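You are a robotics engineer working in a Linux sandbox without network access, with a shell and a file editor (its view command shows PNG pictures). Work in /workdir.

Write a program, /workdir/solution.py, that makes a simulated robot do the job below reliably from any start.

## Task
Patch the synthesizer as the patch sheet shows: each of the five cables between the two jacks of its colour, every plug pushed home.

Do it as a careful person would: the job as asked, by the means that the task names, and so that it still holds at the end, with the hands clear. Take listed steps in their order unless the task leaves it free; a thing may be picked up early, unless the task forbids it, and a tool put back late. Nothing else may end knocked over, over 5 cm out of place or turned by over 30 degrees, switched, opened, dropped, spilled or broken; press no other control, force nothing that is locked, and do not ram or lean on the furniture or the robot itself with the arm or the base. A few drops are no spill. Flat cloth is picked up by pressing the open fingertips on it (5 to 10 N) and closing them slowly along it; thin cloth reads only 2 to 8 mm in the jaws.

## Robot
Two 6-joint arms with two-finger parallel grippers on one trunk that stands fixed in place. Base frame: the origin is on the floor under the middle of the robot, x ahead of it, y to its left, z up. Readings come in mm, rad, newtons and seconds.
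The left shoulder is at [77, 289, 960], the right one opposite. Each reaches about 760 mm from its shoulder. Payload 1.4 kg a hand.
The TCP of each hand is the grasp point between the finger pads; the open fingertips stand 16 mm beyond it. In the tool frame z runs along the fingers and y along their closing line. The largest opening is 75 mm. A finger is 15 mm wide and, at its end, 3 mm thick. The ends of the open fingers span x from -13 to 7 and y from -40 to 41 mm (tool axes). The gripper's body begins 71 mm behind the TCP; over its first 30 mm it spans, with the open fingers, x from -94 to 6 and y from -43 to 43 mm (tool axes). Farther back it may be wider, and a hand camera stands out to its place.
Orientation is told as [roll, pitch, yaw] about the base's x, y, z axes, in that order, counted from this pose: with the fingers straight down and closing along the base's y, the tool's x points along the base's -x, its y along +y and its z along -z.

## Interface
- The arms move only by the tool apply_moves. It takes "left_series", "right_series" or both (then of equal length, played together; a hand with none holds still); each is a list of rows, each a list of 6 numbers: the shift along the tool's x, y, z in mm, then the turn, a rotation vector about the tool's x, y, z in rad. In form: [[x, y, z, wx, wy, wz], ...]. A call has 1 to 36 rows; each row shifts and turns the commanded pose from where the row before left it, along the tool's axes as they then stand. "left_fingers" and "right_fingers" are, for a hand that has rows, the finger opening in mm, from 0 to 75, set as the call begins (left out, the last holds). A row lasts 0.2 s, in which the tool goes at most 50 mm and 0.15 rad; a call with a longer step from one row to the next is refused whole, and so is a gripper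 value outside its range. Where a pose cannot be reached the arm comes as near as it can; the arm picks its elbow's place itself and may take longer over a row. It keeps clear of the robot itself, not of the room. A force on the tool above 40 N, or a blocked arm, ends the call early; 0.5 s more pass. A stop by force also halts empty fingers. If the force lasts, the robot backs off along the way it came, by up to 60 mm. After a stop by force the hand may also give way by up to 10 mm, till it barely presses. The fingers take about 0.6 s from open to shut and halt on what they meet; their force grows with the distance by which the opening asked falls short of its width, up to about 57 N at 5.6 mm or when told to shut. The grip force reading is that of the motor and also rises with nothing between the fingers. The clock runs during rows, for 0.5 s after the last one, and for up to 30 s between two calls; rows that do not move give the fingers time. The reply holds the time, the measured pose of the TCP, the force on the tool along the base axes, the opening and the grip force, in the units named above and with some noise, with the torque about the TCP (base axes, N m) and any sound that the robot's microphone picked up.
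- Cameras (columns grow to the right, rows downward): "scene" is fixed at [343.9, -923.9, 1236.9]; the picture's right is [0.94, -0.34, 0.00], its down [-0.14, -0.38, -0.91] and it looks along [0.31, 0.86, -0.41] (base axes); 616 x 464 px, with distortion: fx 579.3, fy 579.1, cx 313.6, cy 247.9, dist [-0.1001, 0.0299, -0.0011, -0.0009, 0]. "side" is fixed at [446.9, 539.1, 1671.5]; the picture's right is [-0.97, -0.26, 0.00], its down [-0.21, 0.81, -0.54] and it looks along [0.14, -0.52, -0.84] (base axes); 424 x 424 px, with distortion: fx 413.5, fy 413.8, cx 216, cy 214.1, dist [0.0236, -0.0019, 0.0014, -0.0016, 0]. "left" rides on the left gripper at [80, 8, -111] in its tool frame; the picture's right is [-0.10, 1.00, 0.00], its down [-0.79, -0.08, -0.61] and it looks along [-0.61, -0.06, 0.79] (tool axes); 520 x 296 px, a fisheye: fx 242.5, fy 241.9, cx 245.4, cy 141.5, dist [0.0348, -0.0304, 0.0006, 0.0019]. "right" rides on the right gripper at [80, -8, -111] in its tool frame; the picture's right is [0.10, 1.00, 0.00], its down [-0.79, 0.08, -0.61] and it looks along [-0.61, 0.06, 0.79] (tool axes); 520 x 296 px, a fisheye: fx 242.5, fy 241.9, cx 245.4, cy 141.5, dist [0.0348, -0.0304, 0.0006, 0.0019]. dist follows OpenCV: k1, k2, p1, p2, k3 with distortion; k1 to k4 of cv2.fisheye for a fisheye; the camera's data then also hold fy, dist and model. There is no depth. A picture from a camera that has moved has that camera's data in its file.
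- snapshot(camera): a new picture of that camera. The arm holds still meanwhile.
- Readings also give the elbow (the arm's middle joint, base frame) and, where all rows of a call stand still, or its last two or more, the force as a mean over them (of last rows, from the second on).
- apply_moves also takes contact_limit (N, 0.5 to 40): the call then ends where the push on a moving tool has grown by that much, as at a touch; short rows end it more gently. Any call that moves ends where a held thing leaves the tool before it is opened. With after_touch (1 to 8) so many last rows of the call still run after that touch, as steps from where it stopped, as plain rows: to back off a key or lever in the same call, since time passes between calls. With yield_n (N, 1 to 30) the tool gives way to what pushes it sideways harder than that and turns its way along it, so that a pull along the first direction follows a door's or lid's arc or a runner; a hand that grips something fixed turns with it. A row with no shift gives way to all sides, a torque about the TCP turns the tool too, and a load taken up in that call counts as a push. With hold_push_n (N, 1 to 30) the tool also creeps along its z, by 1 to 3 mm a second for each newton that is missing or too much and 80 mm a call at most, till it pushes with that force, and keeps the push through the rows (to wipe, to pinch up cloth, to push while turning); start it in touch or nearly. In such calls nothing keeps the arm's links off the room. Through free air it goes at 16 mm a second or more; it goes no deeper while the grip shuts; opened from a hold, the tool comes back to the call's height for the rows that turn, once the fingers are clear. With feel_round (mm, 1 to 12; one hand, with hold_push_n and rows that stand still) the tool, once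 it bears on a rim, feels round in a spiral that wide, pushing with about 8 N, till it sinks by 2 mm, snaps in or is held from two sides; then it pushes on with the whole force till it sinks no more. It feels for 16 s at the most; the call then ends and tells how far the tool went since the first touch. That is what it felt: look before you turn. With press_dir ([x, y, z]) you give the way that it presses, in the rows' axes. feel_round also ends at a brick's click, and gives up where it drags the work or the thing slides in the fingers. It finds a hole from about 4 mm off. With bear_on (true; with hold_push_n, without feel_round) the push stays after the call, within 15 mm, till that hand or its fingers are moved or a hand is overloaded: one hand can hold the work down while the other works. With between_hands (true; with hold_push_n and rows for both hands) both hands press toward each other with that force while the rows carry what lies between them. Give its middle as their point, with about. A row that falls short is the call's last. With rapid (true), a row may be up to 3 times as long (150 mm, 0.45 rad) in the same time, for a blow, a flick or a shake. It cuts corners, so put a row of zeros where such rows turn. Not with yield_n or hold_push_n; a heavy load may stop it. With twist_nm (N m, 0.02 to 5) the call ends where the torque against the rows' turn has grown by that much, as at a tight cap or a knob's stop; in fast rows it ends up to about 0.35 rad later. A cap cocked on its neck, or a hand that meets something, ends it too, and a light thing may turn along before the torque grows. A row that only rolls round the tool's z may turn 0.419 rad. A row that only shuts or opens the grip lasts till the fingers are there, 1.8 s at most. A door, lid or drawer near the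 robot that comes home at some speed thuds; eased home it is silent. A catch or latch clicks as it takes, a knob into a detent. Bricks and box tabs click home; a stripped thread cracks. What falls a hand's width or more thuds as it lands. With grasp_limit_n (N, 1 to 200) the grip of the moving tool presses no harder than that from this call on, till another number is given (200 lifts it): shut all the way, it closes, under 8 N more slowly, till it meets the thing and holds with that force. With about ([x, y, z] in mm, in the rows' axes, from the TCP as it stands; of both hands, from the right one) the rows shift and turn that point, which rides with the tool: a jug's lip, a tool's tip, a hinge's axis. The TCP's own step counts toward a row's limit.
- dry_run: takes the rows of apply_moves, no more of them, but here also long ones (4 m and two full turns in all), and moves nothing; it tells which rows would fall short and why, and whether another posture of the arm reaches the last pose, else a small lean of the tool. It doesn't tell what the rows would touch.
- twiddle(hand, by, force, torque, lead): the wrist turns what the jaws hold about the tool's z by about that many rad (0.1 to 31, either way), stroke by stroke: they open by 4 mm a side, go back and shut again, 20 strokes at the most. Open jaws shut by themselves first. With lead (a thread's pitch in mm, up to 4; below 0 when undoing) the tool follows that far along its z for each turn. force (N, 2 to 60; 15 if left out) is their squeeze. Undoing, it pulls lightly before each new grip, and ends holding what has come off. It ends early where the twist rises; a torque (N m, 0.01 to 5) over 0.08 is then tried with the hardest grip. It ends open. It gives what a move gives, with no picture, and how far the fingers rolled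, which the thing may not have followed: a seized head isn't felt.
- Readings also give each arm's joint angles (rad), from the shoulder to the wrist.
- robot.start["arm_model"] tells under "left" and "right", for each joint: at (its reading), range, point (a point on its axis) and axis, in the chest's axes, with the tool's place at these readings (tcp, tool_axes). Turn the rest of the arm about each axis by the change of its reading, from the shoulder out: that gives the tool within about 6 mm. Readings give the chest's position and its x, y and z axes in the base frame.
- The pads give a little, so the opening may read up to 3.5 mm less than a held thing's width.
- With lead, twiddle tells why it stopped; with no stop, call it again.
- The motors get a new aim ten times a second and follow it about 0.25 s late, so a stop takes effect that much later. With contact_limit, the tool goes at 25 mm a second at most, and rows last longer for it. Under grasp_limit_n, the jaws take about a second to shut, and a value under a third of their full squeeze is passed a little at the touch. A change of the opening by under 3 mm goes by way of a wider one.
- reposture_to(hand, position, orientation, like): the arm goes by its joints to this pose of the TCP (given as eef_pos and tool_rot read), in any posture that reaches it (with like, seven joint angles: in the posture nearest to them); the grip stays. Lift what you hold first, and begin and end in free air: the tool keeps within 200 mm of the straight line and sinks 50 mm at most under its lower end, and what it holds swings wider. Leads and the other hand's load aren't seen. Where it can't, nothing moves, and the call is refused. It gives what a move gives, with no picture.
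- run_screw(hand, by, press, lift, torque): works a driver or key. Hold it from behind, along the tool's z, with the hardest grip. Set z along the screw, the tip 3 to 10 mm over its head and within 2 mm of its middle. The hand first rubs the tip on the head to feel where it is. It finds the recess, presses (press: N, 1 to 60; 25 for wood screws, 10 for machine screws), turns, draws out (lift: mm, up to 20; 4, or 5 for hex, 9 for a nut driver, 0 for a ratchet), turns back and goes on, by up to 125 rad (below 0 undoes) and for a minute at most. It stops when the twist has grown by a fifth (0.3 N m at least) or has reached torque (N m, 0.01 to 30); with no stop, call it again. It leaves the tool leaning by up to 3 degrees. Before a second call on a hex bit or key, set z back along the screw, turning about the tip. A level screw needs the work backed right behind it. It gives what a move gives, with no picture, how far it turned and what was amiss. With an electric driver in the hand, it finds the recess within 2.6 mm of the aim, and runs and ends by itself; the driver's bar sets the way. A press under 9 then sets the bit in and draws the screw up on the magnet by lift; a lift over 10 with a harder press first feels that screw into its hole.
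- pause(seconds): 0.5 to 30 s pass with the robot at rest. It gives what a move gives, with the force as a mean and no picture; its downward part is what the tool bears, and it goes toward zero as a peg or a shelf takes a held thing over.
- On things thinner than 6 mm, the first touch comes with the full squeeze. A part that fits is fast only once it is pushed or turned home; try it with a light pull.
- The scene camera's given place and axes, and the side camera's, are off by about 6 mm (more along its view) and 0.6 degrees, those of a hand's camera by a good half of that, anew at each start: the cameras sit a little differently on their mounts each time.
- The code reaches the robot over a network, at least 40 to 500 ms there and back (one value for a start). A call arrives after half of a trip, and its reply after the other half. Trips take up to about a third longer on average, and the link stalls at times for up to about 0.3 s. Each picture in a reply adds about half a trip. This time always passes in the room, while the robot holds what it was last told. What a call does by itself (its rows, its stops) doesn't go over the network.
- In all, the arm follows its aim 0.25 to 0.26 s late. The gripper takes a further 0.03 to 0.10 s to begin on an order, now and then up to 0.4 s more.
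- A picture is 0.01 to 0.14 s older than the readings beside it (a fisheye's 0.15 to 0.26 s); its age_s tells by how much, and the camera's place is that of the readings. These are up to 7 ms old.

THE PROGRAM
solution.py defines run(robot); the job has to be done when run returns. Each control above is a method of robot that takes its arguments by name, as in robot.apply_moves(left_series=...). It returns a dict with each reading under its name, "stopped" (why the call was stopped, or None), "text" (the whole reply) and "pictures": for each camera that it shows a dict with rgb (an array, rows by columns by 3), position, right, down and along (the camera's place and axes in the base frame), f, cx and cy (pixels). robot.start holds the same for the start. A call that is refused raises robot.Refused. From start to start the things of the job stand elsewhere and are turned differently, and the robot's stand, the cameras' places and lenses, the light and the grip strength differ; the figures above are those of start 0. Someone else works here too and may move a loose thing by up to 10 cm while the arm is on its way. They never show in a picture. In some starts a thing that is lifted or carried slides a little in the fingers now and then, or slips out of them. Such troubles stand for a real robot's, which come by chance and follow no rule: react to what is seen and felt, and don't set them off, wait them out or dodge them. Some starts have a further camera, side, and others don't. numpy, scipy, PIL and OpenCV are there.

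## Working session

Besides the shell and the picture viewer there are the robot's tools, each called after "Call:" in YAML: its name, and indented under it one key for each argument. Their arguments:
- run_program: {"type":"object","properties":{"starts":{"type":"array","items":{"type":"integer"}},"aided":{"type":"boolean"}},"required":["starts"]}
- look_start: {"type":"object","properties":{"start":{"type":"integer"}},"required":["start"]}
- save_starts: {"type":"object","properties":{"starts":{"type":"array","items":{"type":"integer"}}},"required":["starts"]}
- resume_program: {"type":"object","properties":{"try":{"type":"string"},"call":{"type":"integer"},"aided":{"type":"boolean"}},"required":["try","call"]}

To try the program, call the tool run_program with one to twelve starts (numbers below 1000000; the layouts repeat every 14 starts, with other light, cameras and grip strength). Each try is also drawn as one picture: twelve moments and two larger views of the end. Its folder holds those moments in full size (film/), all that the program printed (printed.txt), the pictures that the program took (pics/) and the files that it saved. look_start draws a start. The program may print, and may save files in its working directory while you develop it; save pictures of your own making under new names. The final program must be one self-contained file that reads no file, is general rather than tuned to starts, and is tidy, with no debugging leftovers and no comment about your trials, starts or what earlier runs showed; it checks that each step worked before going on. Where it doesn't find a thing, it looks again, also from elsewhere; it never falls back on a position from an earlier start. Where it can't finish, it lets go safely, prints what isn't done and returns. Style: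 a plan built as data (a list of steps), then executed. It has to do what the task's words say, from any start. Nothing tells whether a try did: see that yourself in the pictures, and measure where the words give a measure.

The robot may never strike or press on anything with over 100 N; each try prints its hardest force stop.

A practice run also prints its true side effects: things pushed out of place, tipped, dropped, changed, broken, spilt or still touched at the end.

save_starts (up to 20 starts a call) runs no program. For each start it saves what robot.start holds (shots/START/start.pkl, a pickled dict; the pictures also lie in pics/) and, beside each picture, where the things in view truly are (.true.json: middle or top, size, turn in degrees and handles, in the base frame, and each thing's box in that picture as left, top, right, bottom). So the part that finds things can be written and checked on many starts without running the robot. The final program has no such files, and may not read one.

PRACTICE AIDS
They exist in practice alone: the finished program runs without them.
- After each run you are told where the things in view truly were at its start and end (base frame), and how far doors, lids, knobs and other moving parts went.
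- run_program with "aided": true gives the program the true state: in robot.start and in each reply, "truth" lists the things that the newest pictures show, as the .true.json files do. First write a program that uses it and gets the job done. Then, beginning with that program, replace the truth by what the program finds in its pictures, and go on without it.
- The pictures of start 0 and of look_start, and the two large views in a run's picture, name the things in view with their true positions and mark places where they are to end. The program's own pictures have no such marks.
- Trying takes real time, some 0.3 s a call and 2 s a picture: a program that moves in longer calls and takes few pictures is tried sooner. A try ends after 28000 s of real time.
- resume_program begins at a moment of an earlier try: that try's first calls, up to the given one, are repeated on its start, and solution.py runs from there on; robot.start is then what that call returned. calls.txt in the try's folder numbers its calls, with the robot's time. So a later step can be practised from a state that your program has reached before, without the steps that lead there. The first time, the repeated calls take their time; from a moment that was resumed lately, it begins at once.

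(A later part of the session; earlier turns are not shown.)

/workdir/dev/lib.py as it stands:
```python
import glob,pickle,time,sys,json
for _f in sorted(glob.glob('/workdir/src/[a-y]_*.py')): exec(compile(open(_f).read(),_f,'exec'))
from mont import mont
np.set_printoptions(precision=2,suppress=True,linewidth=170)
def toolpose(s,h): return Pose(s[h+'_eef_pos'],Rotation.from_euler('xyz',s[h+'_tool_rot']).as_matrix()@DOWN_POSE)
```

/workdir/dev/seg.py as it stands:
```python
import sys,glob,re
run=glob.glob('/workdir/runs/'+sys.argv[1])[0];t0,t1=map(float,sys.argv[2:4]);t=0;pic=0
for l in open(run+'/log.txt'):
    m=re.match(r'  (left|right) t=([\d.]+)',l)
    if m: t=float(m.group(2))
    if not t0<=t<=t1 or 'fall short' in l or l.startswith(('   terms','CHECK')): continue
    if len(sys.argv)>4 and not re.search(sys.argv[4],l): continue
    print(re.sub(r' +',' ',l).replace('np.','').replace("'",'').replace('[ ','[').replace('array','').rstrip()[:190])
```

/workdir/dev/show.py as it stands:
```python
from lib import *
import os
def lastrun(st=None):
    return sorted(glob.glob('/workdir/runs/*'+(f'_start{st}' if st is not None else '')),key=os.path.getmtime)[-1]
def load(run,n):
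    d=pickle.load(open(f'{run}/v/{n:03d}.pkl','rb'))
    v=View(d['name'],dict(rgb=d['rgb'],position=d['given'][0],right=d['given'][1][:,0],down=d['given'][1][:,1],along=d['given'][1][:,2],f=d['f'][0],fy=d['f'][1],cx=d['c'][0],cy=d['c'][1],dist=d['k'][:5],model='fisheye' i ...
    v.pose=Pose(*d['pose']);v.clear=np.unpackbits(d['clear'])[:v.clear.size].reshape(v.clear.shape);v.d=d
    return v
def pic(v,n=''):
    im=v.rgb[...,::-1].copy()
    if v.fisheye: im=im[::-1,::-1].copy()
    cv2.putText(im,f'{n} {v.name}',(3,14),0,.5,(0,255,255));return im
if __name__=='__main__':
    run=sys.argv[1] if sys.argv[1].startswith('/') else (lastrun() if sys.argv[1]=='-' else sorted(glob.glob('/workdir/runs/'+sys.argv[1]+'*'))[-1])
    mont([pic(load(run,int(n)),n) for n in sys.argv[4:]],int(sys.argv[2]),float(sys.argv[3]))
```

```bash
cd /workdir && python dev/seg.py 023_start54 0 9999 '=====|TROUBLE|^grasp|relay|PIN|INHAND|enter tip|heard|^hold' | cut -c1-175; grep -n -A3 "PIN" runs/023_start54/log.txt | grep "\[pic" | tr '\n' ' '
```

```text
========= a green plug into OUT jack 5
grasp right lean 120 roll 0 skew 0 bite 6.0 direct False cost 8.7 room 41.7 open 28.0 deeper 0.0 clutter 0/495
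grasp right lean 110 roll 0 skew 0 bite 6.0 direct False cost 9.3 room 6.1 open 28.0 deeper 0.0 clutter 0/270
relay right at [-11.1 -48.8 102.2] back [-0.1 -1. 0.2] to 60 helper lean 135 turn -90 q [25. 14. 115. 8. -33. 71.] [3. 41. 71. 56. 29. 49.] [-30. 64. 64. -16. -60. -45.] cost 
relay right at [-10.2 -54.2 100.6] back [-0.1 -0.9 0.3] to 60 helper lean 135 turn -90 q [22. 14. 113. 10. -27. 69.] [4. 37. 76. 51. 25. 51.] [-29. 67. 61. -21. -63. -46.] cos
 INHAND tip [29.2 2.6 -2.4] model [33.3 0. -1.2] lean 112.4 ERR [0.6 4.2 2.7]
PIN 0 2.0
 INHAND tip [28.5 -3.9 -4. ] model [33.3 0. -1.2] lean 115.5 ERR [-2.6 -5.5 2.8]
 INHAND tip [26.7 -2.4 24.5] model [27. 0. 27.6] lean 64.5 ERR [-1.8 -3.1 1.6]
hold [25.1 -1. 27.6] was [27. 0. 27.6] lean 60.0 side 0.3 [True_] from [113.5 120.8 124.5]
 INHAND tip [23.9 -0. 27.5] model [25.1 -1. 27.6] lean 59.6 ERR [-0.3 1.1 1.1]
hold [25.2 -0.5 27.3] was [25.1 -1. 27.6] lean 62.3 side 0.9 [True_, True_] from [-100.1 162.7 154.7]
 INHAND tip [23.9 -0. 27.5] model [25.2 -0.5 27.3] lean 59.6 ERR [0.3 0.9 1. ]
hold [23.5 -0.3 27. ] was [25.2 -0.5 27.3] lean 61.3 side 1.0 [True_, True_] from [-107.8 175.3 119.7]
 INHAND tip [22.9 -0.1 25.1] model [23.5 -0.3 27. ] lean 63.9 ERR [-1.1 -0.8 1.4]
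enter tip [-0. -0.5 -7.9] [-0.6 -0.4 2.8]
 TEXT [heard: snap]
========= a blue plug into IN jack 5
grasp right lean 140 roll -5 skew 0 bite 5.3 direct False cost 9.7 room 27.0 open 28.0 deeper 0.0 clutter 0/302
grasp right lean 130 roll 0 skew 0 bite 6.0 direct False cost 9.4 room 36.1 open 28.0 deeper 0.0 clutter 3/486
relay right at [-50.2 33.8 117.6] back [0.1 -1. -0.1] to 60 helper lean 120 turn -165 q [36. 6. 161. -61. -38. 91.] [-0. 30. 116. 3. 72. 45.] [-30. 64. 87. -66. -72. -104.] co
relay right at [-112. -57.4 116.8] back [-0.5 -0.8 -0. ] to 60 helper lean 150 turn -90 q [26. -0. 163. -49. -53. 102.] [-19. 16. 146. -42. 59. 74.] [-45. 57. 53. 21. -37. 1.]
 INHAND tip [25.1 3.6 -10.8] model [28.2 0. -10.6] lean 130.8 ERR [-0.9 4.2 2.2]
PIN 0 2.2
 INHAND tip [27.8 4. -8.3] model [28.2 0. -10.6] lean 121.5 ERR [3.2 -1.2 3.2]
 INHAND tip [22.5 4.5 30.4] model [27. 0. 27.6] lean 55.0 ERR [6.5 -1.1 2.5]
hold [20. 1.7 27.7] was [27. 0. 27.6] lean 62.2 side 0.1 [True_] from [-166.2 107.9 121.5]
 INHAND tip [19.5 0.7 28.3] model [20. 1.7 27.7] lean 60.6 ERR [1.3 -0.1 0.1]
hold [20.5 1.6 27.6] was [20. 1.7 27.7] lean 63.7 side -0.1 [True_, True_] from [23.7 175.9 154.4]
 INHAND tip [19.5 0.7 28.3] model [20.5 1.6 27.6] lean 60.6 ERR [1.4 0.2 0.5]
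hold [19.6 0.5 28.4] was [20.5 1.6 27.6] lean 62.6 side 0.1 [True_, True_] from [23.9 175.7 154.7]
 INHAND tip [19.9 -0.3 26.3] model [19.6 0.5 28.4] lean 66.0 ERR [-0.8 -2. 0.7]
hold [19.9 1.2 27.4] was [19.6 0.5 28.4] lean 64.2 side -0.3 [True_, True_] from [23.8 175.6 154.7]
 INHAND tip [19.4 1.3 26.6] model [19.9 1.2 27.4] lean 64.1 ERR [-0.4 -0.2 0.8]
hold [19.5 0.5 28.5] was [19.9 1.2 27.4] lean 62.1 side -0.0 [True_, True_] from [23.8 175.4 154.5]
 INHAND tip [20.4 -0.1 25.1] model [19.5 0.5 28.5] lean 67.7 ERR [-2. -2.9 0.7]
enter tip [-0.1 -0.1 -6.3] [-1.3 0.7 2. ]
 TEXT [heard: snap]
========= a blue plug into OUT jack 4
grasp right lean 70 roll -10 skew 0 bite 4.6 direct True cost 2.8 room 23.1 open 28.0 deeper 0.0 clutter 0/52
 INHAND tip [34.3 2.5 24.3] model [29.1 0. 22.6] lean 67.6 ERR [-0.1 -6. -0.2]
hold [31.3 -0.8 23.3] was [29.1 0. 22.6] lean 69.8 side 0.7 [True_] from [11.3 188.8 121.5]
 INHAND tip [30.9 -1.3 22.7] model [31.3 -0.8 23.3] lean 71.3 ERR [-0.1 -0.6 0.6]
hold [31.2 -1. 23.3] was [31.3 -0.8 23.3] lean 69.5 side 1.8 [True_, True_] from [172.5 106.9 122.9]
 INHAND tip [30.9 -1.3 22.7] model [31.2 -1. 23.3] lean 71.3 ERR [-0.2 -0.4 0.5]
hold [31.2 -1. 23.3] was [31.2 -1. 23.3] lean 69.5 side 1.8 [True_, True_] from [172.4 106.5 123.6]
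 INHAND tip [29.6 -1.7 23.6] model [31.2 -1. 23.3] lean 70.9 ERR [1.1 -0.1 1.4]
enter tip [-0.6 -0.3 -8.6] [-1.9 0.4 1.5]
 TEXT [heard: snap]
========= a green plug into IN jack 4
grasp right lean 110 roll -10 skew 0 bite 4.5 direct False cost 9.8 room 21.1 open 28.0 deeper 0.0 clutter 0/44
relay right at [-75.3 22.3 114.8] back [-0.5 -0.9 0. ] to 60 helper lean 135 turn -90 q [33. -5. 168. -54. -36. 97.] [-4. 10. 155. -50. 48. 79.] [-42. 43. 70. 31. -36. 9.] cos
 INHAND tip [29.1 1.1 -1. ] model [33.3 0. 0.1] lean 113.5 ERR [-1.2 3.4 2.4]
PIN 0 2.4
 INHAND tip [-15.6 2.5 18.2] model [33.3 0. 0.1] lean -67.9 ERR [16.9 -49.1 4.1]
 INHAND tip [-18. 1.6 5.8] model [27. 0. 27.6] lean -121.4 ERR [19.5 -46. 1.7]
hold [21.5 -1. 29.6] was [27. 0. 27.6] lean 59.4 side 0.3 [True_] from [-23.3 191.5 121.6]
 INHAND tip [20.5 -0.5 29.3] model [21.5 -1. 29.6] lean 59.7 ERR [-0.2 0.5 1.1]
hold [20.8 0.4 29.1] was [21.5 -1. 29.6] lean 60.2 side -0.3 [True_, True_] from [115.2 112.3 123.7]
 INHAND tip [20.5 -0.5 29.3] model [20.8 0.4 29.1] lean 59.7 ERR [0.9 -0.4 0.1]
hold [20.9 -0.1 29.3] was [20.8 0.4 29.1] lean 59.8 side -0.1 [True_, True_] from [115.6 112.1 123.6]
 INHAND tip [19.8 0.2 29.8] model [20.9 -0.1 29.3] lean 59.9 ERR [0.4 0.9 0.6]
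enter tip [-0.2 -0.1 -7.1] [-0.1 -0.2 3.3]
 TEXT [heard: snap]
35-[pic 5 scene] 36-[pic 6 left] 37-[pic 7 right] 125-[pic 18 scene] 126-[pic 19 left] 127-[pic 20 right] 303-[pic 40 scene] 304-[pic 41 left] 305-[pic 42 right] 
```

```bash
cd /workdir/dev && python show.py 023_start54 3 0.9 5 6 9 18 19 22
```

```text
(no output)
```

View /workdir/dev/m.png

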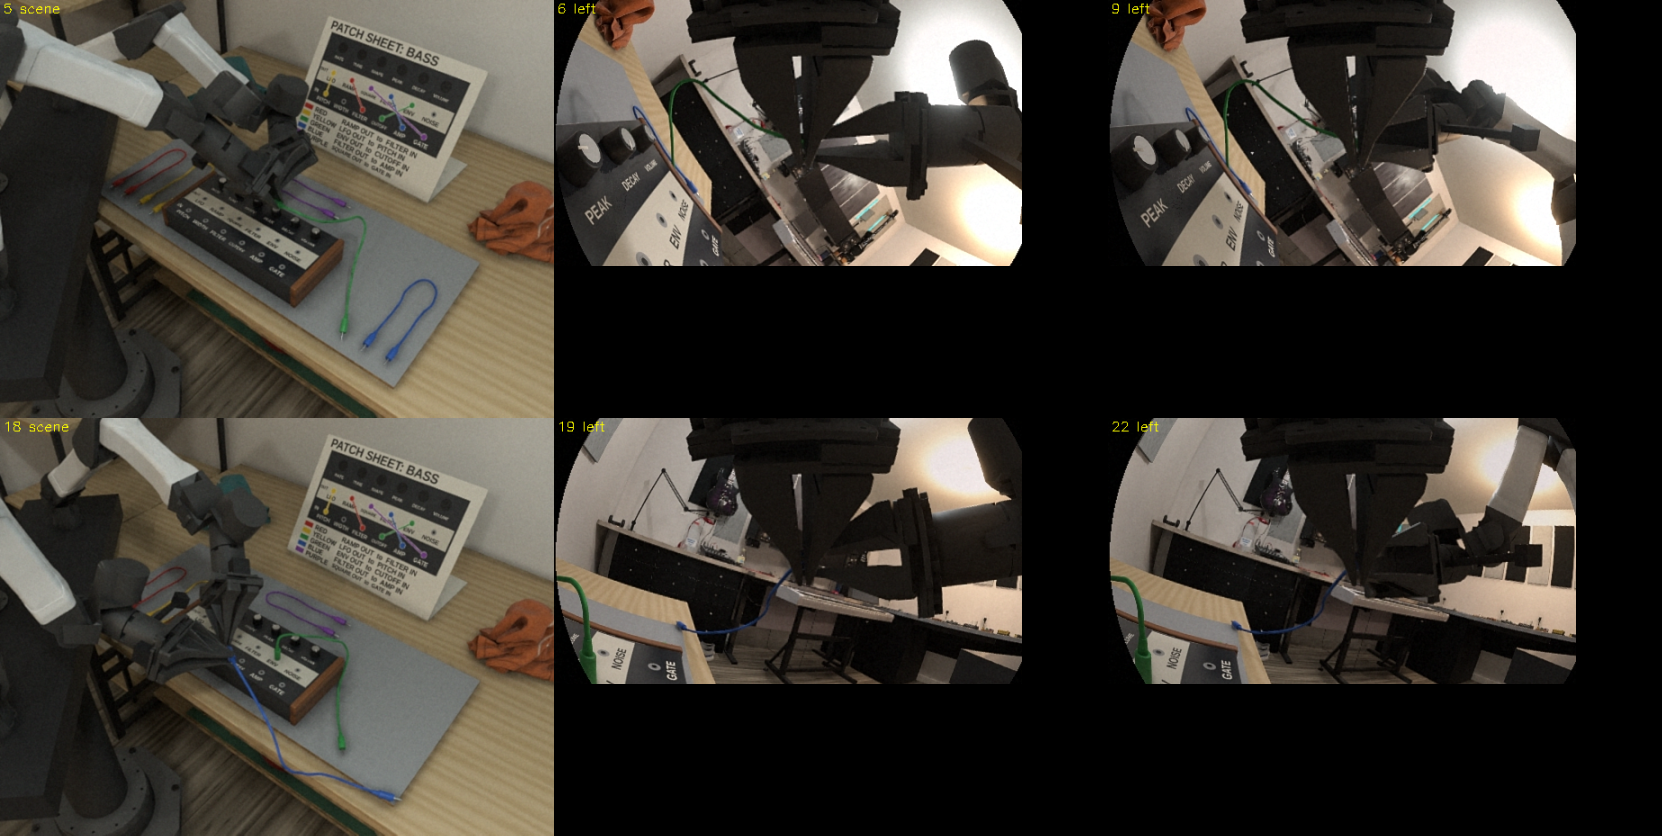

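```bash
cd /workdir; wc src/*.py; ls dev runs | head -150; cat dev/build.py
```

```text
   158    812   5521 src/a_geo.py
   266   1814  13758 src/b_cam.py
   201   1138   9791 src/c_arm.py
   428   2823  23099 src/d_world.py
    47    290   2617 src/e_sheet.py
   248   1795  14464 src/e_sight.py
    83    605   4727 src/e_upright.py
   506   4100  31250 src/f_plan.py
   737   4352  37991 src/g_work.py
   115    558   4933 src/z_run.py
  2789  18287 148151 total
dev:
_e.py
base.py
brief.py
build.py
cal.pkl
case.py
ck.py
colours.py
crop.py
ctx.py
devhooks.py
e1.py
e10.py
e11.py
e12.py
e13.py
e14.py
e2.py
e3.py
e4.py
e5.py
e6.py
e7.py
e8.py
e9.py
ed.py
evalp.py
evalset.py
exp1.py
exp2.py
exp3.py
exp4.py
exp5.py
exp6.py
exp7.py
exp8.py
exp9.py
face0.png
face2.png
face5.png
hold20.pkl
hold22.pkl
holdpics.py
kin.py
last.py
lib.py
m.png
m0.png
m1.png
m2.png
m3.png
m5.png
mkhold.py
mkset.py
mock.py
mont.py
offline.py
pace.py
poses.pkl
purp.py
reg.py
seg.py
set17.pkl
show.py
sight011.pkl
sight012.pkl
src_v1
src_v2
src_v3
src_v4
src_v5
src_v6
synth.py
t1.py
t10.py
t11.py
t12.py
t13.py
t14.py
t15.py
t16.py
t17.py
t18.py
t19.py
t2.py
t20.py
t21.py
t22.py
t23.py
t24.py
t25.py
t26.py
t27.py
t28.py
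t29.py
t3.py
t30.py
t31.py
t32.py
t33.py
t34.py
t35.py
t36.py
t37.py
t38.py
t4.py
t40.py
t41.py
t42.py
t43.py
t44.py
t45.py
t46.py
t47.py
t48.py
t49.py
t5.py
t50.py
t51.py
t52.py
t53.py
t6.py
t60.py
t61.py
t62.py
t63.py
t64.py
t65.py
t66.py
t67.py
t68.py
t69.py
t7.py
t70.py
t71.py
t72.py
t73.py
t8.py
t9.py
top.py
truth.py

runs:
002_start0
003_start0
004_start0
004_start2
004_start5
005_start0
import glob,sys,re
src=''.join(open(f).read() for f in sorted(glob.glob('/workdir/src/[a-z]_*.py')))
if sys.argv[1]=='final':
    src=''.join(l for l in src.splitlines(True) if not l.rstrip().endswith('# DEV'))
else:
    src+=open('/workdir/dev/devhooks.py').read()+open('/workdir/dev/truth.py').read()
    if sys.argv[1].endswith('.py'): src+=open(sys.argv[1]).read()
    elif sys.argv[1]=='dev' and len(sys.argv)>2:
        src+=f'\n_STOP[0]={sys.argv[2]}\n'
    elif sys.argv[1]=='resume':
        path=glob.glob(f'/workdir/runs/{sys.argv[2]}*/ck_{sys.argv[3]}.pkl')[0];n=int(sys.argv[4]) if len(sys.argv)>4 else 99
        src+=f'\ndef run(robot):\n    b,order,tries=restore(robot,{path!r})\n    _STOP[0]=sum(tries.values())+{n};_STOP[1]=9999\n    try: work(b,tries)\n    except Done: pass\n    b.free_hands()\n'
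    src+='\n_run=run\ndef run(robot):\n    t0=time.process_time()\n    try: _run(Spy(robot))\n    except Done: pass\n    except Exception:\n        import traceback;log(traceback.format_exc());raise\n    finally: log("cpu",time.process_time()-t0)\n'
compile(src,'solution','exec')
open('/workdir/solution.py','w').write(src)
```

```bash
cd /workdir; cat src/g_work.py | head -520
```

```text
# ---------------------------------------------------------------- the work

# Places round the synthesizer to look at for loose plugs (table frame).
ZONES = np.array([[-30, 280, -45], [-30, -280, -45], [175, -20, -45], [0, 0, 10], [-105, 0, -45],
                  [130, 260, -45], [130, -260, -45], [-30, 480, -45], [-30, -480, -45]])
# Where a sheet that stands behind the mat has its drawing.
SHEET = np.array([[400 + z / 2, y, z] for y in range(-240, 241, 60) for z in (20, 100, 180)])
HANGING = 470.  # how high a plug is lifted for its whole cable to hang
SURE_BITE = 2.3  # how far past a plug's axis the fingertips should reach
GENTLE_GRIP = 10  # newtons, for closing the jaws on the ground
UNSEEN, MISSING = 3., 99.  # what a plug's distance from home is taken to be if it cannot be seen, and if it is gone
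# How a held plug may differ from what is expected: shifts along its axes, then its axis toward its x and y.
HOLD_SPREAD = np.array([3, 2.5, 5, .15, .03])
# Where the pin is tried, one try after the other: mm from the jack's middle away from the hand, and toward the other arm.
PROBES = ((-.7, .5), (-.7, .5), (-1.8, .8), (-.2, 1.8), (.3, -.6), (-1.5, -.9))

Way = namedtuple("Way", "cost grasp relay lay", defaults=[None] * 3)


def differs(eyes, spot, views):
    """From 0 to 1, how much a look from these eyes adds to the earlier looks at the spot."""
    angles = [np.arccos(np.clip(unit(eyes - spot) @ unit(view.pose.p - spot), -1, 1)) for view in views]
    return np.min([np.ones(len(eyes))] + [(angle / rad(45)) ** 2 for angle in angles], 0)


class Patcher(Planner):
    """Finds, takes and seats plugs."""

    def __init__(self, robot):
        super().__init__(robot)
        self.patch, self.order = {}, []  # the two jacks of each colour, and the order of the colours
        self.behind = set()  # the cables that are still to be brought out from behind the synthesizer
        self.lying = {colour: [] for colour in COLOURS}  # where loose plugs were last seen
        self.staged = {colour: [] for colour in COLOURS}  # where each cable's next plug has been laid so far
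        self.strewn = {}  # points along each cable that has not been touched yet
        self.home, self.doubted = set(), Counter()  # the jacks whose plugs are home, and how often that was doubted
        self.checked = False  # whether all plugs have been looked at since the last was touched
        self.held, self.spread = None, None  # the held plug's pose in the tool frame, and how unsure that is
        self.setbacks, self.moves = Counter(), Counter()  # for each colour: failed steps, and times it was laid anew
        self.dragged = False  # whether the last thing done to a whole cable was to drag it

    # -- finding

    def look_at(self, spot, views):
        """Add a picture of a spot on the table to these views, from a new direction."""
        earlier = [view for view in views if self.in_sight(view, spot[None])[0] and norm(view.pose.p - spot) < FARTHEST_LOOK]

        def worth(eyes, jacks):
            steepness = np.minimum(unit(eyes - spot)[:, 2] / .7, 1) ** 2
            return differs(eyes, spot, earlier) * steepness * (1 + np.minimum(jacks, 6) / 8) / np.maximum(norm(eyes - spot), 230)

        view = self.view_from_best(self.arms.values(), spot, worth)
        if view:
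            views.append(view)

    def sheet_views(self):
        """Pictures in which the patch sheet may show: from the fixed cameras, then from the hands."""
        for arm in self.arms.values():
            self.park(arm)
        yield from map(self.picture, self.fixed)
        for y, arm in itertools.product((0, 100, -100, 200, -200), self.arms.values()):
            poses = [self.panel @ Pose([x, y, z], tool_axes(rad(yaw), rad(tilt))) for x, z, yaw, tilt in itertools.product(
                (40, -40, -120), (130, 200), range(-60, 61, 10), (45, 60, 75))]
            poses = [pose for pose in poses if self.can_take(arm, pose, 12, 10, .1) and min(self.clearance(arm, pose, 12)) > 40]
            poses.sort(key=lambda pose: -in_open_view(arm.lens, arm.lens.project(self.table @ SHEET, pose @ arm.camera), 8).sum())
            self.park(self.other(arm))
            path = poses and self.route(arm, poses[0], 12)
            if path:
                arm.play(path, rest=2)
                yield self.picture(arm.hand)

    def read_sheet(self, views):
        """The two jacks of each colour."""
        patch = next(filter(None, map(read_drawing, itertools.chain(views, self.sheet_views()))), None)
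        if patch is None:
            raise Trouble("the patch sheet cannot be read")
        return patch

    def survey(self):
        views = []
        for spot in self.table @ ZONES[[0, 2, 1]]:
            for _ in range(2):
                self.look_at(spot, views)
        for colour in COLOURS:
            self.lying[colour] = self.loose_plugs(views, colour)
            self.strewn[colour] = self.cable_on_mat(views, colour, 1)[0]
            check_lying(self, colour, self.lying[colour])  # DEV
        for colour in COLOURS:
            if not self.lying[colour]:
                with contextlib.suppress(Trouble):
                    self.locate(colour)
        return views

    def locate(self, colour):
        """Look for a colour's loose plugs: where they were last seen, then all round. Gives the pictures."""
        spots, views = list(self.table @ ZONES), []
        if self.lying[colour]:
            last = np.mean([plug.middle for plug in self.lying[colour]], 0)
            spots = [last] + sorted(spots, key=lambda spot: norm(spot - last))
        for spot in spots:
            for _ in range(2):
                self.look_at(spot, views)
            plugs = self.loose_plugs(views[-6:], colour)
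            if plugs and (plugs[-1].evidence < 1.25 or len(plugs) == 1 and self.anchor(colour) is None):
                self.look_at(plugs[-1].middle, views)
                plugs = self.loose_plugs(views[-6:], colour)
            plugs = [plug for plug in plugs if plug.evidence > 1.1]
            check_lying(self, colour, plugs)  # DEV
            if plugs:
                self.lying[colour] = plugs
                return views[-6:]
        raise Trouble(f"no loose {colour} plug is in sight")

    def trace(self, colour, views):
        """Points along a loose cable, its direction at each, and about how far each is from its middle."""
        ends = [plug.middle for plug in self.lying[colour]]
        for least in (1, 2):
            points, tangents = self.cable_on_mat(views, colour, least)
            from_ends = cdist(points, ends).min(1)
            if least == 1 and len(points):
                for _ in range(2):
                    self.look_at(points[from_ends.argmax()], views)
        log("trace", len(points), len(points) and (from_ends.max(), self.panel.inv() @ points[from_ends.argmax()]))  # DEV
        return points, tangents, max(from_ends.max(initial=0), 150) - from_ends

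    def anchor(self, colour):
        """Where a plug of this colour is seated, or None."""
        return next((self.panel @ jack_place(jack) for jack in self.seated if self.seated[jack] == colour), None)

    def litter(self, colours):
        """Points on the loose plugs and cables of these colours."""
        points = [plug.at(s) for colour in colours for plug in self.lying[colour] for s in range(0, 200, 30)]
        return np.reshape(points + [point for colour in colours for point in self.strewn.get(colour, ())], (-1, 3))

    def stages_for(self, colour, jack, plug):
        """The places to lay this plug on its way to the jack."""
        own = [other.at(s) for other in self.lying[colour] for s in (0, 30) if norm(other.middle - plug.middle) > 45]
        others = np.vstack([self.litter(set(COLOURS) - {colour}), *own, *self.staged[colour]])
        return self.stages(plug, self.panel @ jack_place(jack), others, self.anchor(colour))

    def lanes_for(self, colour, panel_too=False):
        """The places to lay out the cable of this colour."""
        goal = self.panel @ np.mean([jack_place(jack) for jack in self.patch[colour]], 0)
        later = self.order[self.order.index(colour) + 1:]
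        return self.lanes(goal, self.litter(set(COLOURS) - {colour}), self.litter(later), panel_too)

    # -- taking and laying down

    def refit(self, grasp, colour):
        """The grasp, corrected by a look from the hand that hovers over the plug."""
        before = grasp.plug
        view = self.picture(grasp.arm.hand)
        view.doubt, view.spread = .3, 0

        def prior(plug):
            return np.r_[(plug.middle - before.middle) / [3, 3, 1], (plug.back - before.back) / [.15, .15, .05]]

        windows = [Window(view, colour, self.panel, before.middle)]
        plug = fit_plug(windows, before, prior)
        evidence = plug_evidence(windows, plug)
        log(f"refit by {plug.middle - before.middle} turn {np.degrees(wrap(azimuth(plug.back) - azimuth(before.back))):.0f} evidence {evidence:.2f} {windows[0].agreement(plug)}")  # DEV
        if evidence < -.4:
            raise Trouble("the plug is no longer where it was seen")
        refitted = grasp.again(plug)
        fits = evidence > .3 and self.can_take(grasp.arm, refitted.tool, grasp.opening, 0, 0) and refitted.hover()
        return refitted if fits else grasp

    def set_down(self, touch, force):
        """Bring the hand from its hover to a touch. Gives the shift that the command needs there."""
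        arm, hover = touch.arm, touch.hover()
        near = touch.tool.nudged(.2 * hover.minus(touch.tool))
        arm.line(near, step=10, rest=2)
        trim = .7 * (near.p - arm.pose.p) * [1, 1, 0]
        if arm.joints(touch.tool.shifted(trim - 2 * UP), 0, 0) is None:
            trim = np.zeros(3)
        target = touch.tool.shifted(trim)
        if touch.height < 1.5:
            target = arm.pressing(target.shifted(-2 * UP), [0, 0, 16], force)
        with contextlib.suppress(Trouble):
            arm.line(target, step=4, rest=2)
        log("set down off by", arm.pose.minus(touch.tool) * [1, 1, 1, 57, 57, 57])  # DEV
        return trim

    def take(self, grasp, colour):
        """Pick a plug up."""
        arm, plug = grasp.arm, grasp.plug
        self.park(self.other(arm))
        self.travel(arm, grasp.hover(), fingers=grasp.opening)
        grasp = self.refit(grasp, colour)
        self.set_down(grasp, 3)
        self.holder, self.trail = arm, [grasp.hover()]
        self.held, self.spread = grasp.held, HOLD_SPREAD * (1 + grasp.deeper / 13)
        arm.grip(0, GENTLE_GRIP)
        if not 7 < arm.opening < 14:
            opening = arm.opening
            self.let_go(arm, grasp.opening, grasp.hover())
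            raise Trouble(f"the plug's body is not in the jaws (they read {opening:.1f} mm)")
        self.lying[colour] = [other for other in self.lying[colour] if other is not plug] or [plug]
        self.strewn.pop(colour, None)
        arm.line(grasp.hover(), step=15, rest=2, grasp_limit_n=FULL_GRIP)
        check_hand(self, arm, colour, grasp.held)  # DEV
        self.check_grip()

    def check_grip(self):
        if not 7 < self.holder.opening < 14:
            raise Trouble("the plug has slipped")

    def let_go(self, arm, opening, backoff):
        arm.grip(opening)
        self.holder = self.held = None
        arm.line(backoff, step=12)

    def carry(self, colour, place, target):
        """Take the held plug to a pose over a place; over the top of the standing cables if its own has to span the panel."""
        arm, anchor = self.holder, self.anchor(colour)
        self.park(self.other(arm))
        if anchor is not None and self.ground(place) > self.mat and norm(anchor - place) > 2 * PITCH < norm(target.p - arm.pose.p):
            for pose in (arm.pose, target):
                way = (pose.p - anchor) * [1, 1, 0]
                high = Pose(anchor + way * min(1, 190 / norm(way)) + 215 * UP, pose.R)
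                self.travel(arm, self.raised(arm, high, 0, 12), load=self.held.p)
                film(self)  # DEV
        self.travel(arm, target, load=self.held.p)
        self.check_grip()

    def lay(self, lay, colour):
        """Lay the held plug down."""
        self.carry(colour, lay.point, lay.hover())
        self.set_down(lay, 1)
        self.let_go(lay.arm, NARROW, lay.hover())
        self.lying[colour] = [lay.plug]
        film(self)  # DEV

    def take_pin(self, helper, pinch, back):
        """Close the other hand on the pin of the held plug, drawing back along it while the jaws meet the body."""
        for step in (0, 3.5, 7, 10):
            helper.approach(pinch.shifted(-step * back), -pinch.R[:, 2], 1.5)
            helper.grip(0)
            log("PIN", step, helper.opening)  # DEV
            if helper.opening < 6:
                break
            helper.grip(AJAR)
        if not .7 < helper.opening < 6:
            raise Trouble("the other hand does not get hold of the pin")

    def change_hold(self, relay, colour):
        """Take a new hold of the plug in the air, while the other hand has its pin."""
        arm, helper, hold = self.holder, self.other(self.holder), relay.helper
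        self.carry(colour, relay.plug.p, relay.plug @ self.held.inv())
        plug = arm.pose @ self.held
        self.travel(helper, plug @ hold @ STAND_OFF, fingers=AJAR)
        try:
            self.take_pin(helper, plug @ hold, plug.R[:, 2])
            film(self, helper); check_hand(self, arm, colour, self.held)  # DEV
            tools, self.holder = swing(self.held, relay.held), helper
            arm.grip(NARROW)
            plug = Pose(helper.pose @ hold.inv().p, helper.pose.R @ hold.R.T)
            arm.follow([plug @ tool for tool in tools[1:-1]], 10)
            for deeper in (0, 5):
                arm.approach(plug @ tools[-1] @ Pose([0, 0, deeper]), -plug.R[:, 0], 1.5)
                film(self, helper)  # DEV
                arm.grip(0)
                if 7 < arm.opening < 14:
                    self.holder, self.held, self.spread, self.trail = arm, relay.held, HOLD_SPREAD, [arm.aim]
                    break
                arm.grip(NARROW)
        finally:
            idle = self.other(self.holder)
            idle.grip(NARROW)
            idle.line(idle.pose @ STAND_OFF, step=12)
        check_hand(self, arm, colour, self.held)  # DEV
        self.check_grip()

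    def bring_along(self, haul, colour):
        """Lift the held plug till its cable hangs, and lay the cable out, its other plug first."""
        arm = self.holder
        self.travel(arm, self.raised(arm, arm.pose, self.mat + HANGING - arm.pose.p[2], 12))
        film(self)  # DEV
        self.travel(arm, haul.path[0])
        self.check_grip()
        self.lying[colour] = [haul.other]
        arm.line(haul.path[1], step=15, rest=8)
        film(self)  # DEV
        arm.follow(haul.path[2:], 15)
        self.trail = [arm.aim]
        film(self)  # DEV
        self.lay(haul.lay, colour)
        self.lying[colour].append(haul.other)

    def holds_cable(self, arm, colour):
        """Whether the jaws feel a cable, or the hand's camera sees it right at the fingertips."""
        if arm.opening > .6:
            return True
        view = self.picture(arm.hand)
        spots = arm.pose @ np.array(list(itertools.product(range(-4, 9, 2), range(-6, 7, 2), range(14, 24, 2))))
        log("holds", view.sample(view.colour(colour), view.project(spots)).mean())  # DEV
        return view.sample(view.colour(colour), view.project(spots)).mean() > .1

    def lay_by_the_middle(self, pinch, lane, colour):
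        """Lift a loose cable by its middle and lay it out where its plugs are easy to take."""
        arm, (plugs, path) = pinch.arm, lane
        self.park(self.other(arm))
        self.travel(arm, pinch.hover(), fingers=pinch.opening)
        self.set_down(pinch, 6)
        film(self, arm)  # DEV
        arm.grip(0)
        self.holder, self.trail = arm, [pinch.hover()]
        self.strewn.pop(colour, None)
        arm.line(pinch.hover(), step=10, rest=2)
        for pose in (pinch.tool, path[0]):
            self.travel(arm, self.raised(arm, pose, HANGING_LEG + 100 + self.mat - pose.p[2], 0))
            film(self)  # DEV
            if not self.holds_cable(arm, colour):
                self.holder = None
                raise Trouble("the cable does not hang from the fingertips")
        self.lying[colour] = plugs
        arm.line(path[0], step=15, rest=12)
        film(self)  # DEV
        arm.follow(path[1:], 15, rest=2)
        film(self)  # DEV
        self.let_go(arm, WIDE, Touch(self, arm, path[-1], WIDE).hover())
        film(self)  # DEV

    def drag(self, path):
        """Slide the shut fingertips over the mat, and a cable with them."""
        arm = path[0].arm
        self.park(self.other(arm))
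        self.travel(arm, path[0].hover(), fingers=0)
        trim = self.set_down(path[0], 2)
        film(self, arm)  # DEV
        arm.play([arm.pressing(touch.tool.shifted(trim - 2 * UP), [0, 0, 16], 2) for touch in path[1:]], rest=2)
        film(self, arm)  # DEV
        arm.line(path[-1].hover(), step=8)

    def move_by_cable(self, colour, seating, views, panel_too):
        """Lay a loose cable out by its middle, or else draw it nearer. Tells whether either could be done."""
        points, tangents, off_middle = self.trace(colour, views)
        pinch, drag = self.choose_pinch(points, tangents, off_middle), None
        lane = pinch and self.choose_lane(pinch, seating, self.lanes_for(colour, panel_too))
        if not pinch or pinch.cost > 2.4 - self.setbacks[colour] / 5 and not self.dragged:
            drag = self.choose_drag(points, off_middle)
        self.dragged = bool(drag)
        if drag:
            self.drag(drag)
        elif lane:
            self.lay_by_the_middle(pinch, lane, colour)
            self.moves[colour] += 1
        return bool(drag or lane)

    def lay_out(self, colour, seating, views, panel_too=False):
        """Take a step toward laying a loose cable out where its plugs are easy to take. Tells whether there was one."""
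        ways = []
        for plug, hand in itertools.product(self.lying[colour], HANDS):
            grasp = self.choose_grasp(plug, {}, self.clutter(views, plug), [hand])
            haul = grasp and self.choose_haul(grasp.arm, grasp.held, seating, self.lanes_for(colour, panel_too))
            ways += [(grasp, haul)] if haul else []
        grasp, haul = min(ways, key=lambda way: way[0].cost + way[1].cost / 2, default=(None, None))
        sure = haul and grasp.bite > SURE_BITE and self.setbacks[colour] % 3 < 2
        if not sure and self.move_by_cable(colour, seating, views, panel_too):
            return True
        if haul:
            self.take(grasp, colour)
            self.bring_along(haul, colour)
            self.moves[colour] += 1
        return bool(haul)

    def bring_out(self, colour, jack):
        """One try at getting a cable out from behind the synthesizer; the bare panel may serve to pass it from hand to hand.

        Tells whether it lies beside the synthesizer, or has to wait for room there.
        """
        seating = self.seating_costs(jack)
        if any(self.choose_haul(arm, in_hand(rad(100)), seating, self.lanes_for(colour)) for arm in self.arms.values()):
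            views = self.locate(colour)
            if any(map(self.hemmed_in, self.lying[colour])):
                if not self.lay_out(colour, seating, views, all(self.ground(plug.middle) <= self.mat for plug in self.lying[colour])):
                    raise Trouble(f"no hand gets at the {colour} cable")
                return False
        self.behind.remove(colour)
        return True

    def way_from(self, grasp, colour, jack, seating):
        """The best way from this grasp to the jack: straight, by a new hold in the air, or by laying the plug down."""
        cost, place = grasp.cost + 5 * (grasp.bite < SURE_BITE), self.panel @ jack_place(jack)
        if grasp.direct:
            return Way(cost, grasp)
        more, relay = self.choose_relay(grasp.arm, grasp.held, seating, grasp.point, place, self.anchor(colour))
        if relay and self.setbacks[colour] % 4 < 3:
            return Way(cost + more - 2, grasp, relay=relay)
        more, lay = self.choose_lay(grasp.arm, grasp.lean, seating, self.stages_for(colour, jack, grasp.plug))
        return Way(cost + more + 3, grasp, lay=lay)

    def fetch(self, colour, jack):
        """Take a plug so that it can go into the jack, or else make that easier. Tells whether a plug is held."""
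        seating, place, loose = self.seating_costs(jack), self.panel @ jack_place(jack), self.anchor(colour) is None
        try:
            views = self.locate(colour)
        except Trouble:
            if loose:
                raise
            self.unplug(colour, seating)
            return False
        for plug, own in itertools.product(self.lying[colour], self.patch[colour]):
            if plug.back[2] > .8 and norm(self.panel.inv() @ plug.tip - jack_place(own) - ENTERED * UP) < 10:
                self.seated[own] = colour
                return False
        grasps = filter(None, [self.choose_grasp(plug, seating, self.clutter(views, plug)) for plug in self.lying[colour]])
        way = min((self.way_from(grasp, colour, jack, seating) for grasp in grasps), default=Way(np.inf),
                  key=lambda way: way.cost + norm(way.grasp.point - place) / 15)
        awkward = way.cost > 28 or way.grasp.bite < SURE_BITE or any(map(self.lies_behind, self.lying[colour]))
        if loose and awkward and (self.moves[colour] < 3 or way.cost == np.inf) and self.lay_out(colour, seating, views):
            return False
        if not loose and (way.cost == np.inf and self.setbacks[colour] > 1 or way.lay and len(self.staged[colour]) > 3):
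            self.unplug(colour, seating)
            return False
        if way.cost == np.inf:
            raise Blocked(f"no hand gets at a {colour} plug")
        self.take(way.grasp, colour)
        if way.relay:
            self.change_hold(way.relay, colour)
        elif way.lay:
            self.staged[colour].append(way.lay.plug.middle)
            self.lay(way.lay, colour)
        return not way.lay

    # -- seating

    def watch(self, arm, spot, views):
        """A picture of a spot just over the panel from this arm, as much from the side as the others allow."""
        def worth(eyes, jacks):
            way = unit(eyes - spot)
            value = differs(eyes, spot, views) * np.minimum(jacks, 8) * (jacks > 4) * norm(way[:, :2]) ** 2
            if self.holder:
                value *= .3 + abs(way @ self.holder.pose.R[:, 1])
            return value * np.clip((way[:, 2] - .15) / .2, 0, 1) / norm(eyes - spot)

        return self.view_from_best([arm], spot, worth)

    def fit_hold(self, colour, view, outlines, spread):
        """Fit the held plug to a new picture and to earlier outlines. Gives the outlines that show it."""
        self.check_grip()
        if view is None or view.doubt > 1.5:
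            return outlines
        tried = outlines + [Outline(view, colour, self.holder.pose, self.held)]
        held, shown = fit_upright(tried, self.held, FINGERS_FROM + 6, spread)
        axis = held.R[:, 2]  # DEV
        log(f"hold {held.p} was {self.held.p} lean {np.degrees(np.arctan2(-axis[0], -axis[2])):.1f} side {np.degrees(axis[1]):.1f} {shown} from {self.panel.inv() @ view.pose.p}")  # DEV
        if not shown[-1]:
            return outlines
        self.held = held
        check_hand(self, self.holder, colour, held, False)  # DEV
        return list(itertools.compress(tried, shown))

    def measure_hold(self, colour):
        """Find how the plug sits in the hand, from two looks of the other. Gives the outlines."""
        arm, views, outlines = self.holder, [], []
        for _ in range(4):
            view = self.watch(self.other(arm), arm.pose @ self.held @ [0, 0, PIN + 2], views)
            views += [view] if view else []
            outlines = self.fit_hold(colour, view, outlines, self.spread)
            if len(outlines) > 1:
                break
        if not outlines:
            raise Trouble("the plug does not show in the hand")
        return outlines

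    def line_up(self, colour, mouth, outlines):
        """Bring the pin just over the jack, as the other hand's camera sees it. Gives the shift that the command needs."""
        arm, watcher, trim = self.holder, self.other(self.holder), 0.
        for _ in range(3):
            trim = arm.approach(mouth.shifted(5 * UP) @ self.held.inv(), UP, .6, trim)
            before, spot = self.held, arm.pose @ self.held @ [0, 0, PIN + 2]
            if self.sees_past_holder(watcher, watcher.pose @ watcher.camera, spot):
                view = self.look(watcher)
            else:
                log("hidden")  # DEV
                view = self.watch(watcher, spot, [outline.view for outline in outlines[:-1]])
            self.fit_hold(colour, view, outlines[:-1], HOLD_SPREAD / 2)
            if norm(((arm.pose @ self.held.p) - (arm.pose @ before.p))[:2]) < .6:
                break
        return trim

    def enter(self, mouth, trim):
        """Let the pin down into the jack, lightly. Tells whether it is in."""
        arm = self.holder
        tool = (mouth @ self.held.inv()).shifted(trim)
        arm.play([arm.pressing(tool.shifted(h * UP), self.held.p, max(-h / 2.5, 0)) for h in (3, 1, -1, -3, -5, -7)], rest=3)
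        log("enter tip", arm.pose @ self.held.p - mouth.p, arm.force)  # DEV
        return (arm.pose @ self.held.p - mouth.p)[2] < -4.8 and arm.force[2] < 8

    def push(self, mouth, most):
        """Push the entered plug straight down, harder and harder, till it snaps or up to this force."""
        arm, held, before = self.holder, self.held, self.ear.snaps
        entered = arm.pose @ held.p

        def at(height):
            return Pose([*entered[:2], mouth.p[2] + height], mouth.R) @ held.inv()

        for force in range(5, most + 1, 3):
            depth = max((arm.pose @ held.p - mouth.p)[2] - 1.5, HOME - 3)
            arm.line(arm.pressing(at(depth), held.p, force), rest=3)
            log("push", force, "tip", arm.pose @ held.p - mouth.p, arm.force, self.ear.snaps - before)  # DEV
            if self.ear.snaps > before or norm(arm.force) > force + 10:
                break
        arm.line(at(max((arm.pose @ held.p - mouth.p)[2], HOME)), rest=2)

    def grip_anew(self, mouth):
        """Take a fresh hold of the plug that stands in the jack, as steep as the arm allows. Gives the upright mouth."""
        arm, tip = self.holder, self.holder.pose @ self.held.p
        upright = Pose(mouth.p, rot([0, 0, azimuth(mouth.R[:, 0])]))
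        plug = Pose([*tip[:2], max(tip[2], mouth.p[2] + ENTERED - 2)], upright.R)
        for held in (in_hand(rad(lean)) for lean in (65, 70, 75, 80)):
            if all(self.can_take(arm, plug.shifted(h * UP) @ held.inv(), NARROW, 5, .08) for h in (0, HOME - ENTERED)):
                arm.line(arm.pose, rest=2)
                arm.grip(16)
                arm.line(plug @ held.inv(), step=4, rest=2)
                arm.line((plug @ held.inv()).shifted(.7 * (plug.p - arm.pose @ held.p)), rest=2)
                arm.grip(0)
```

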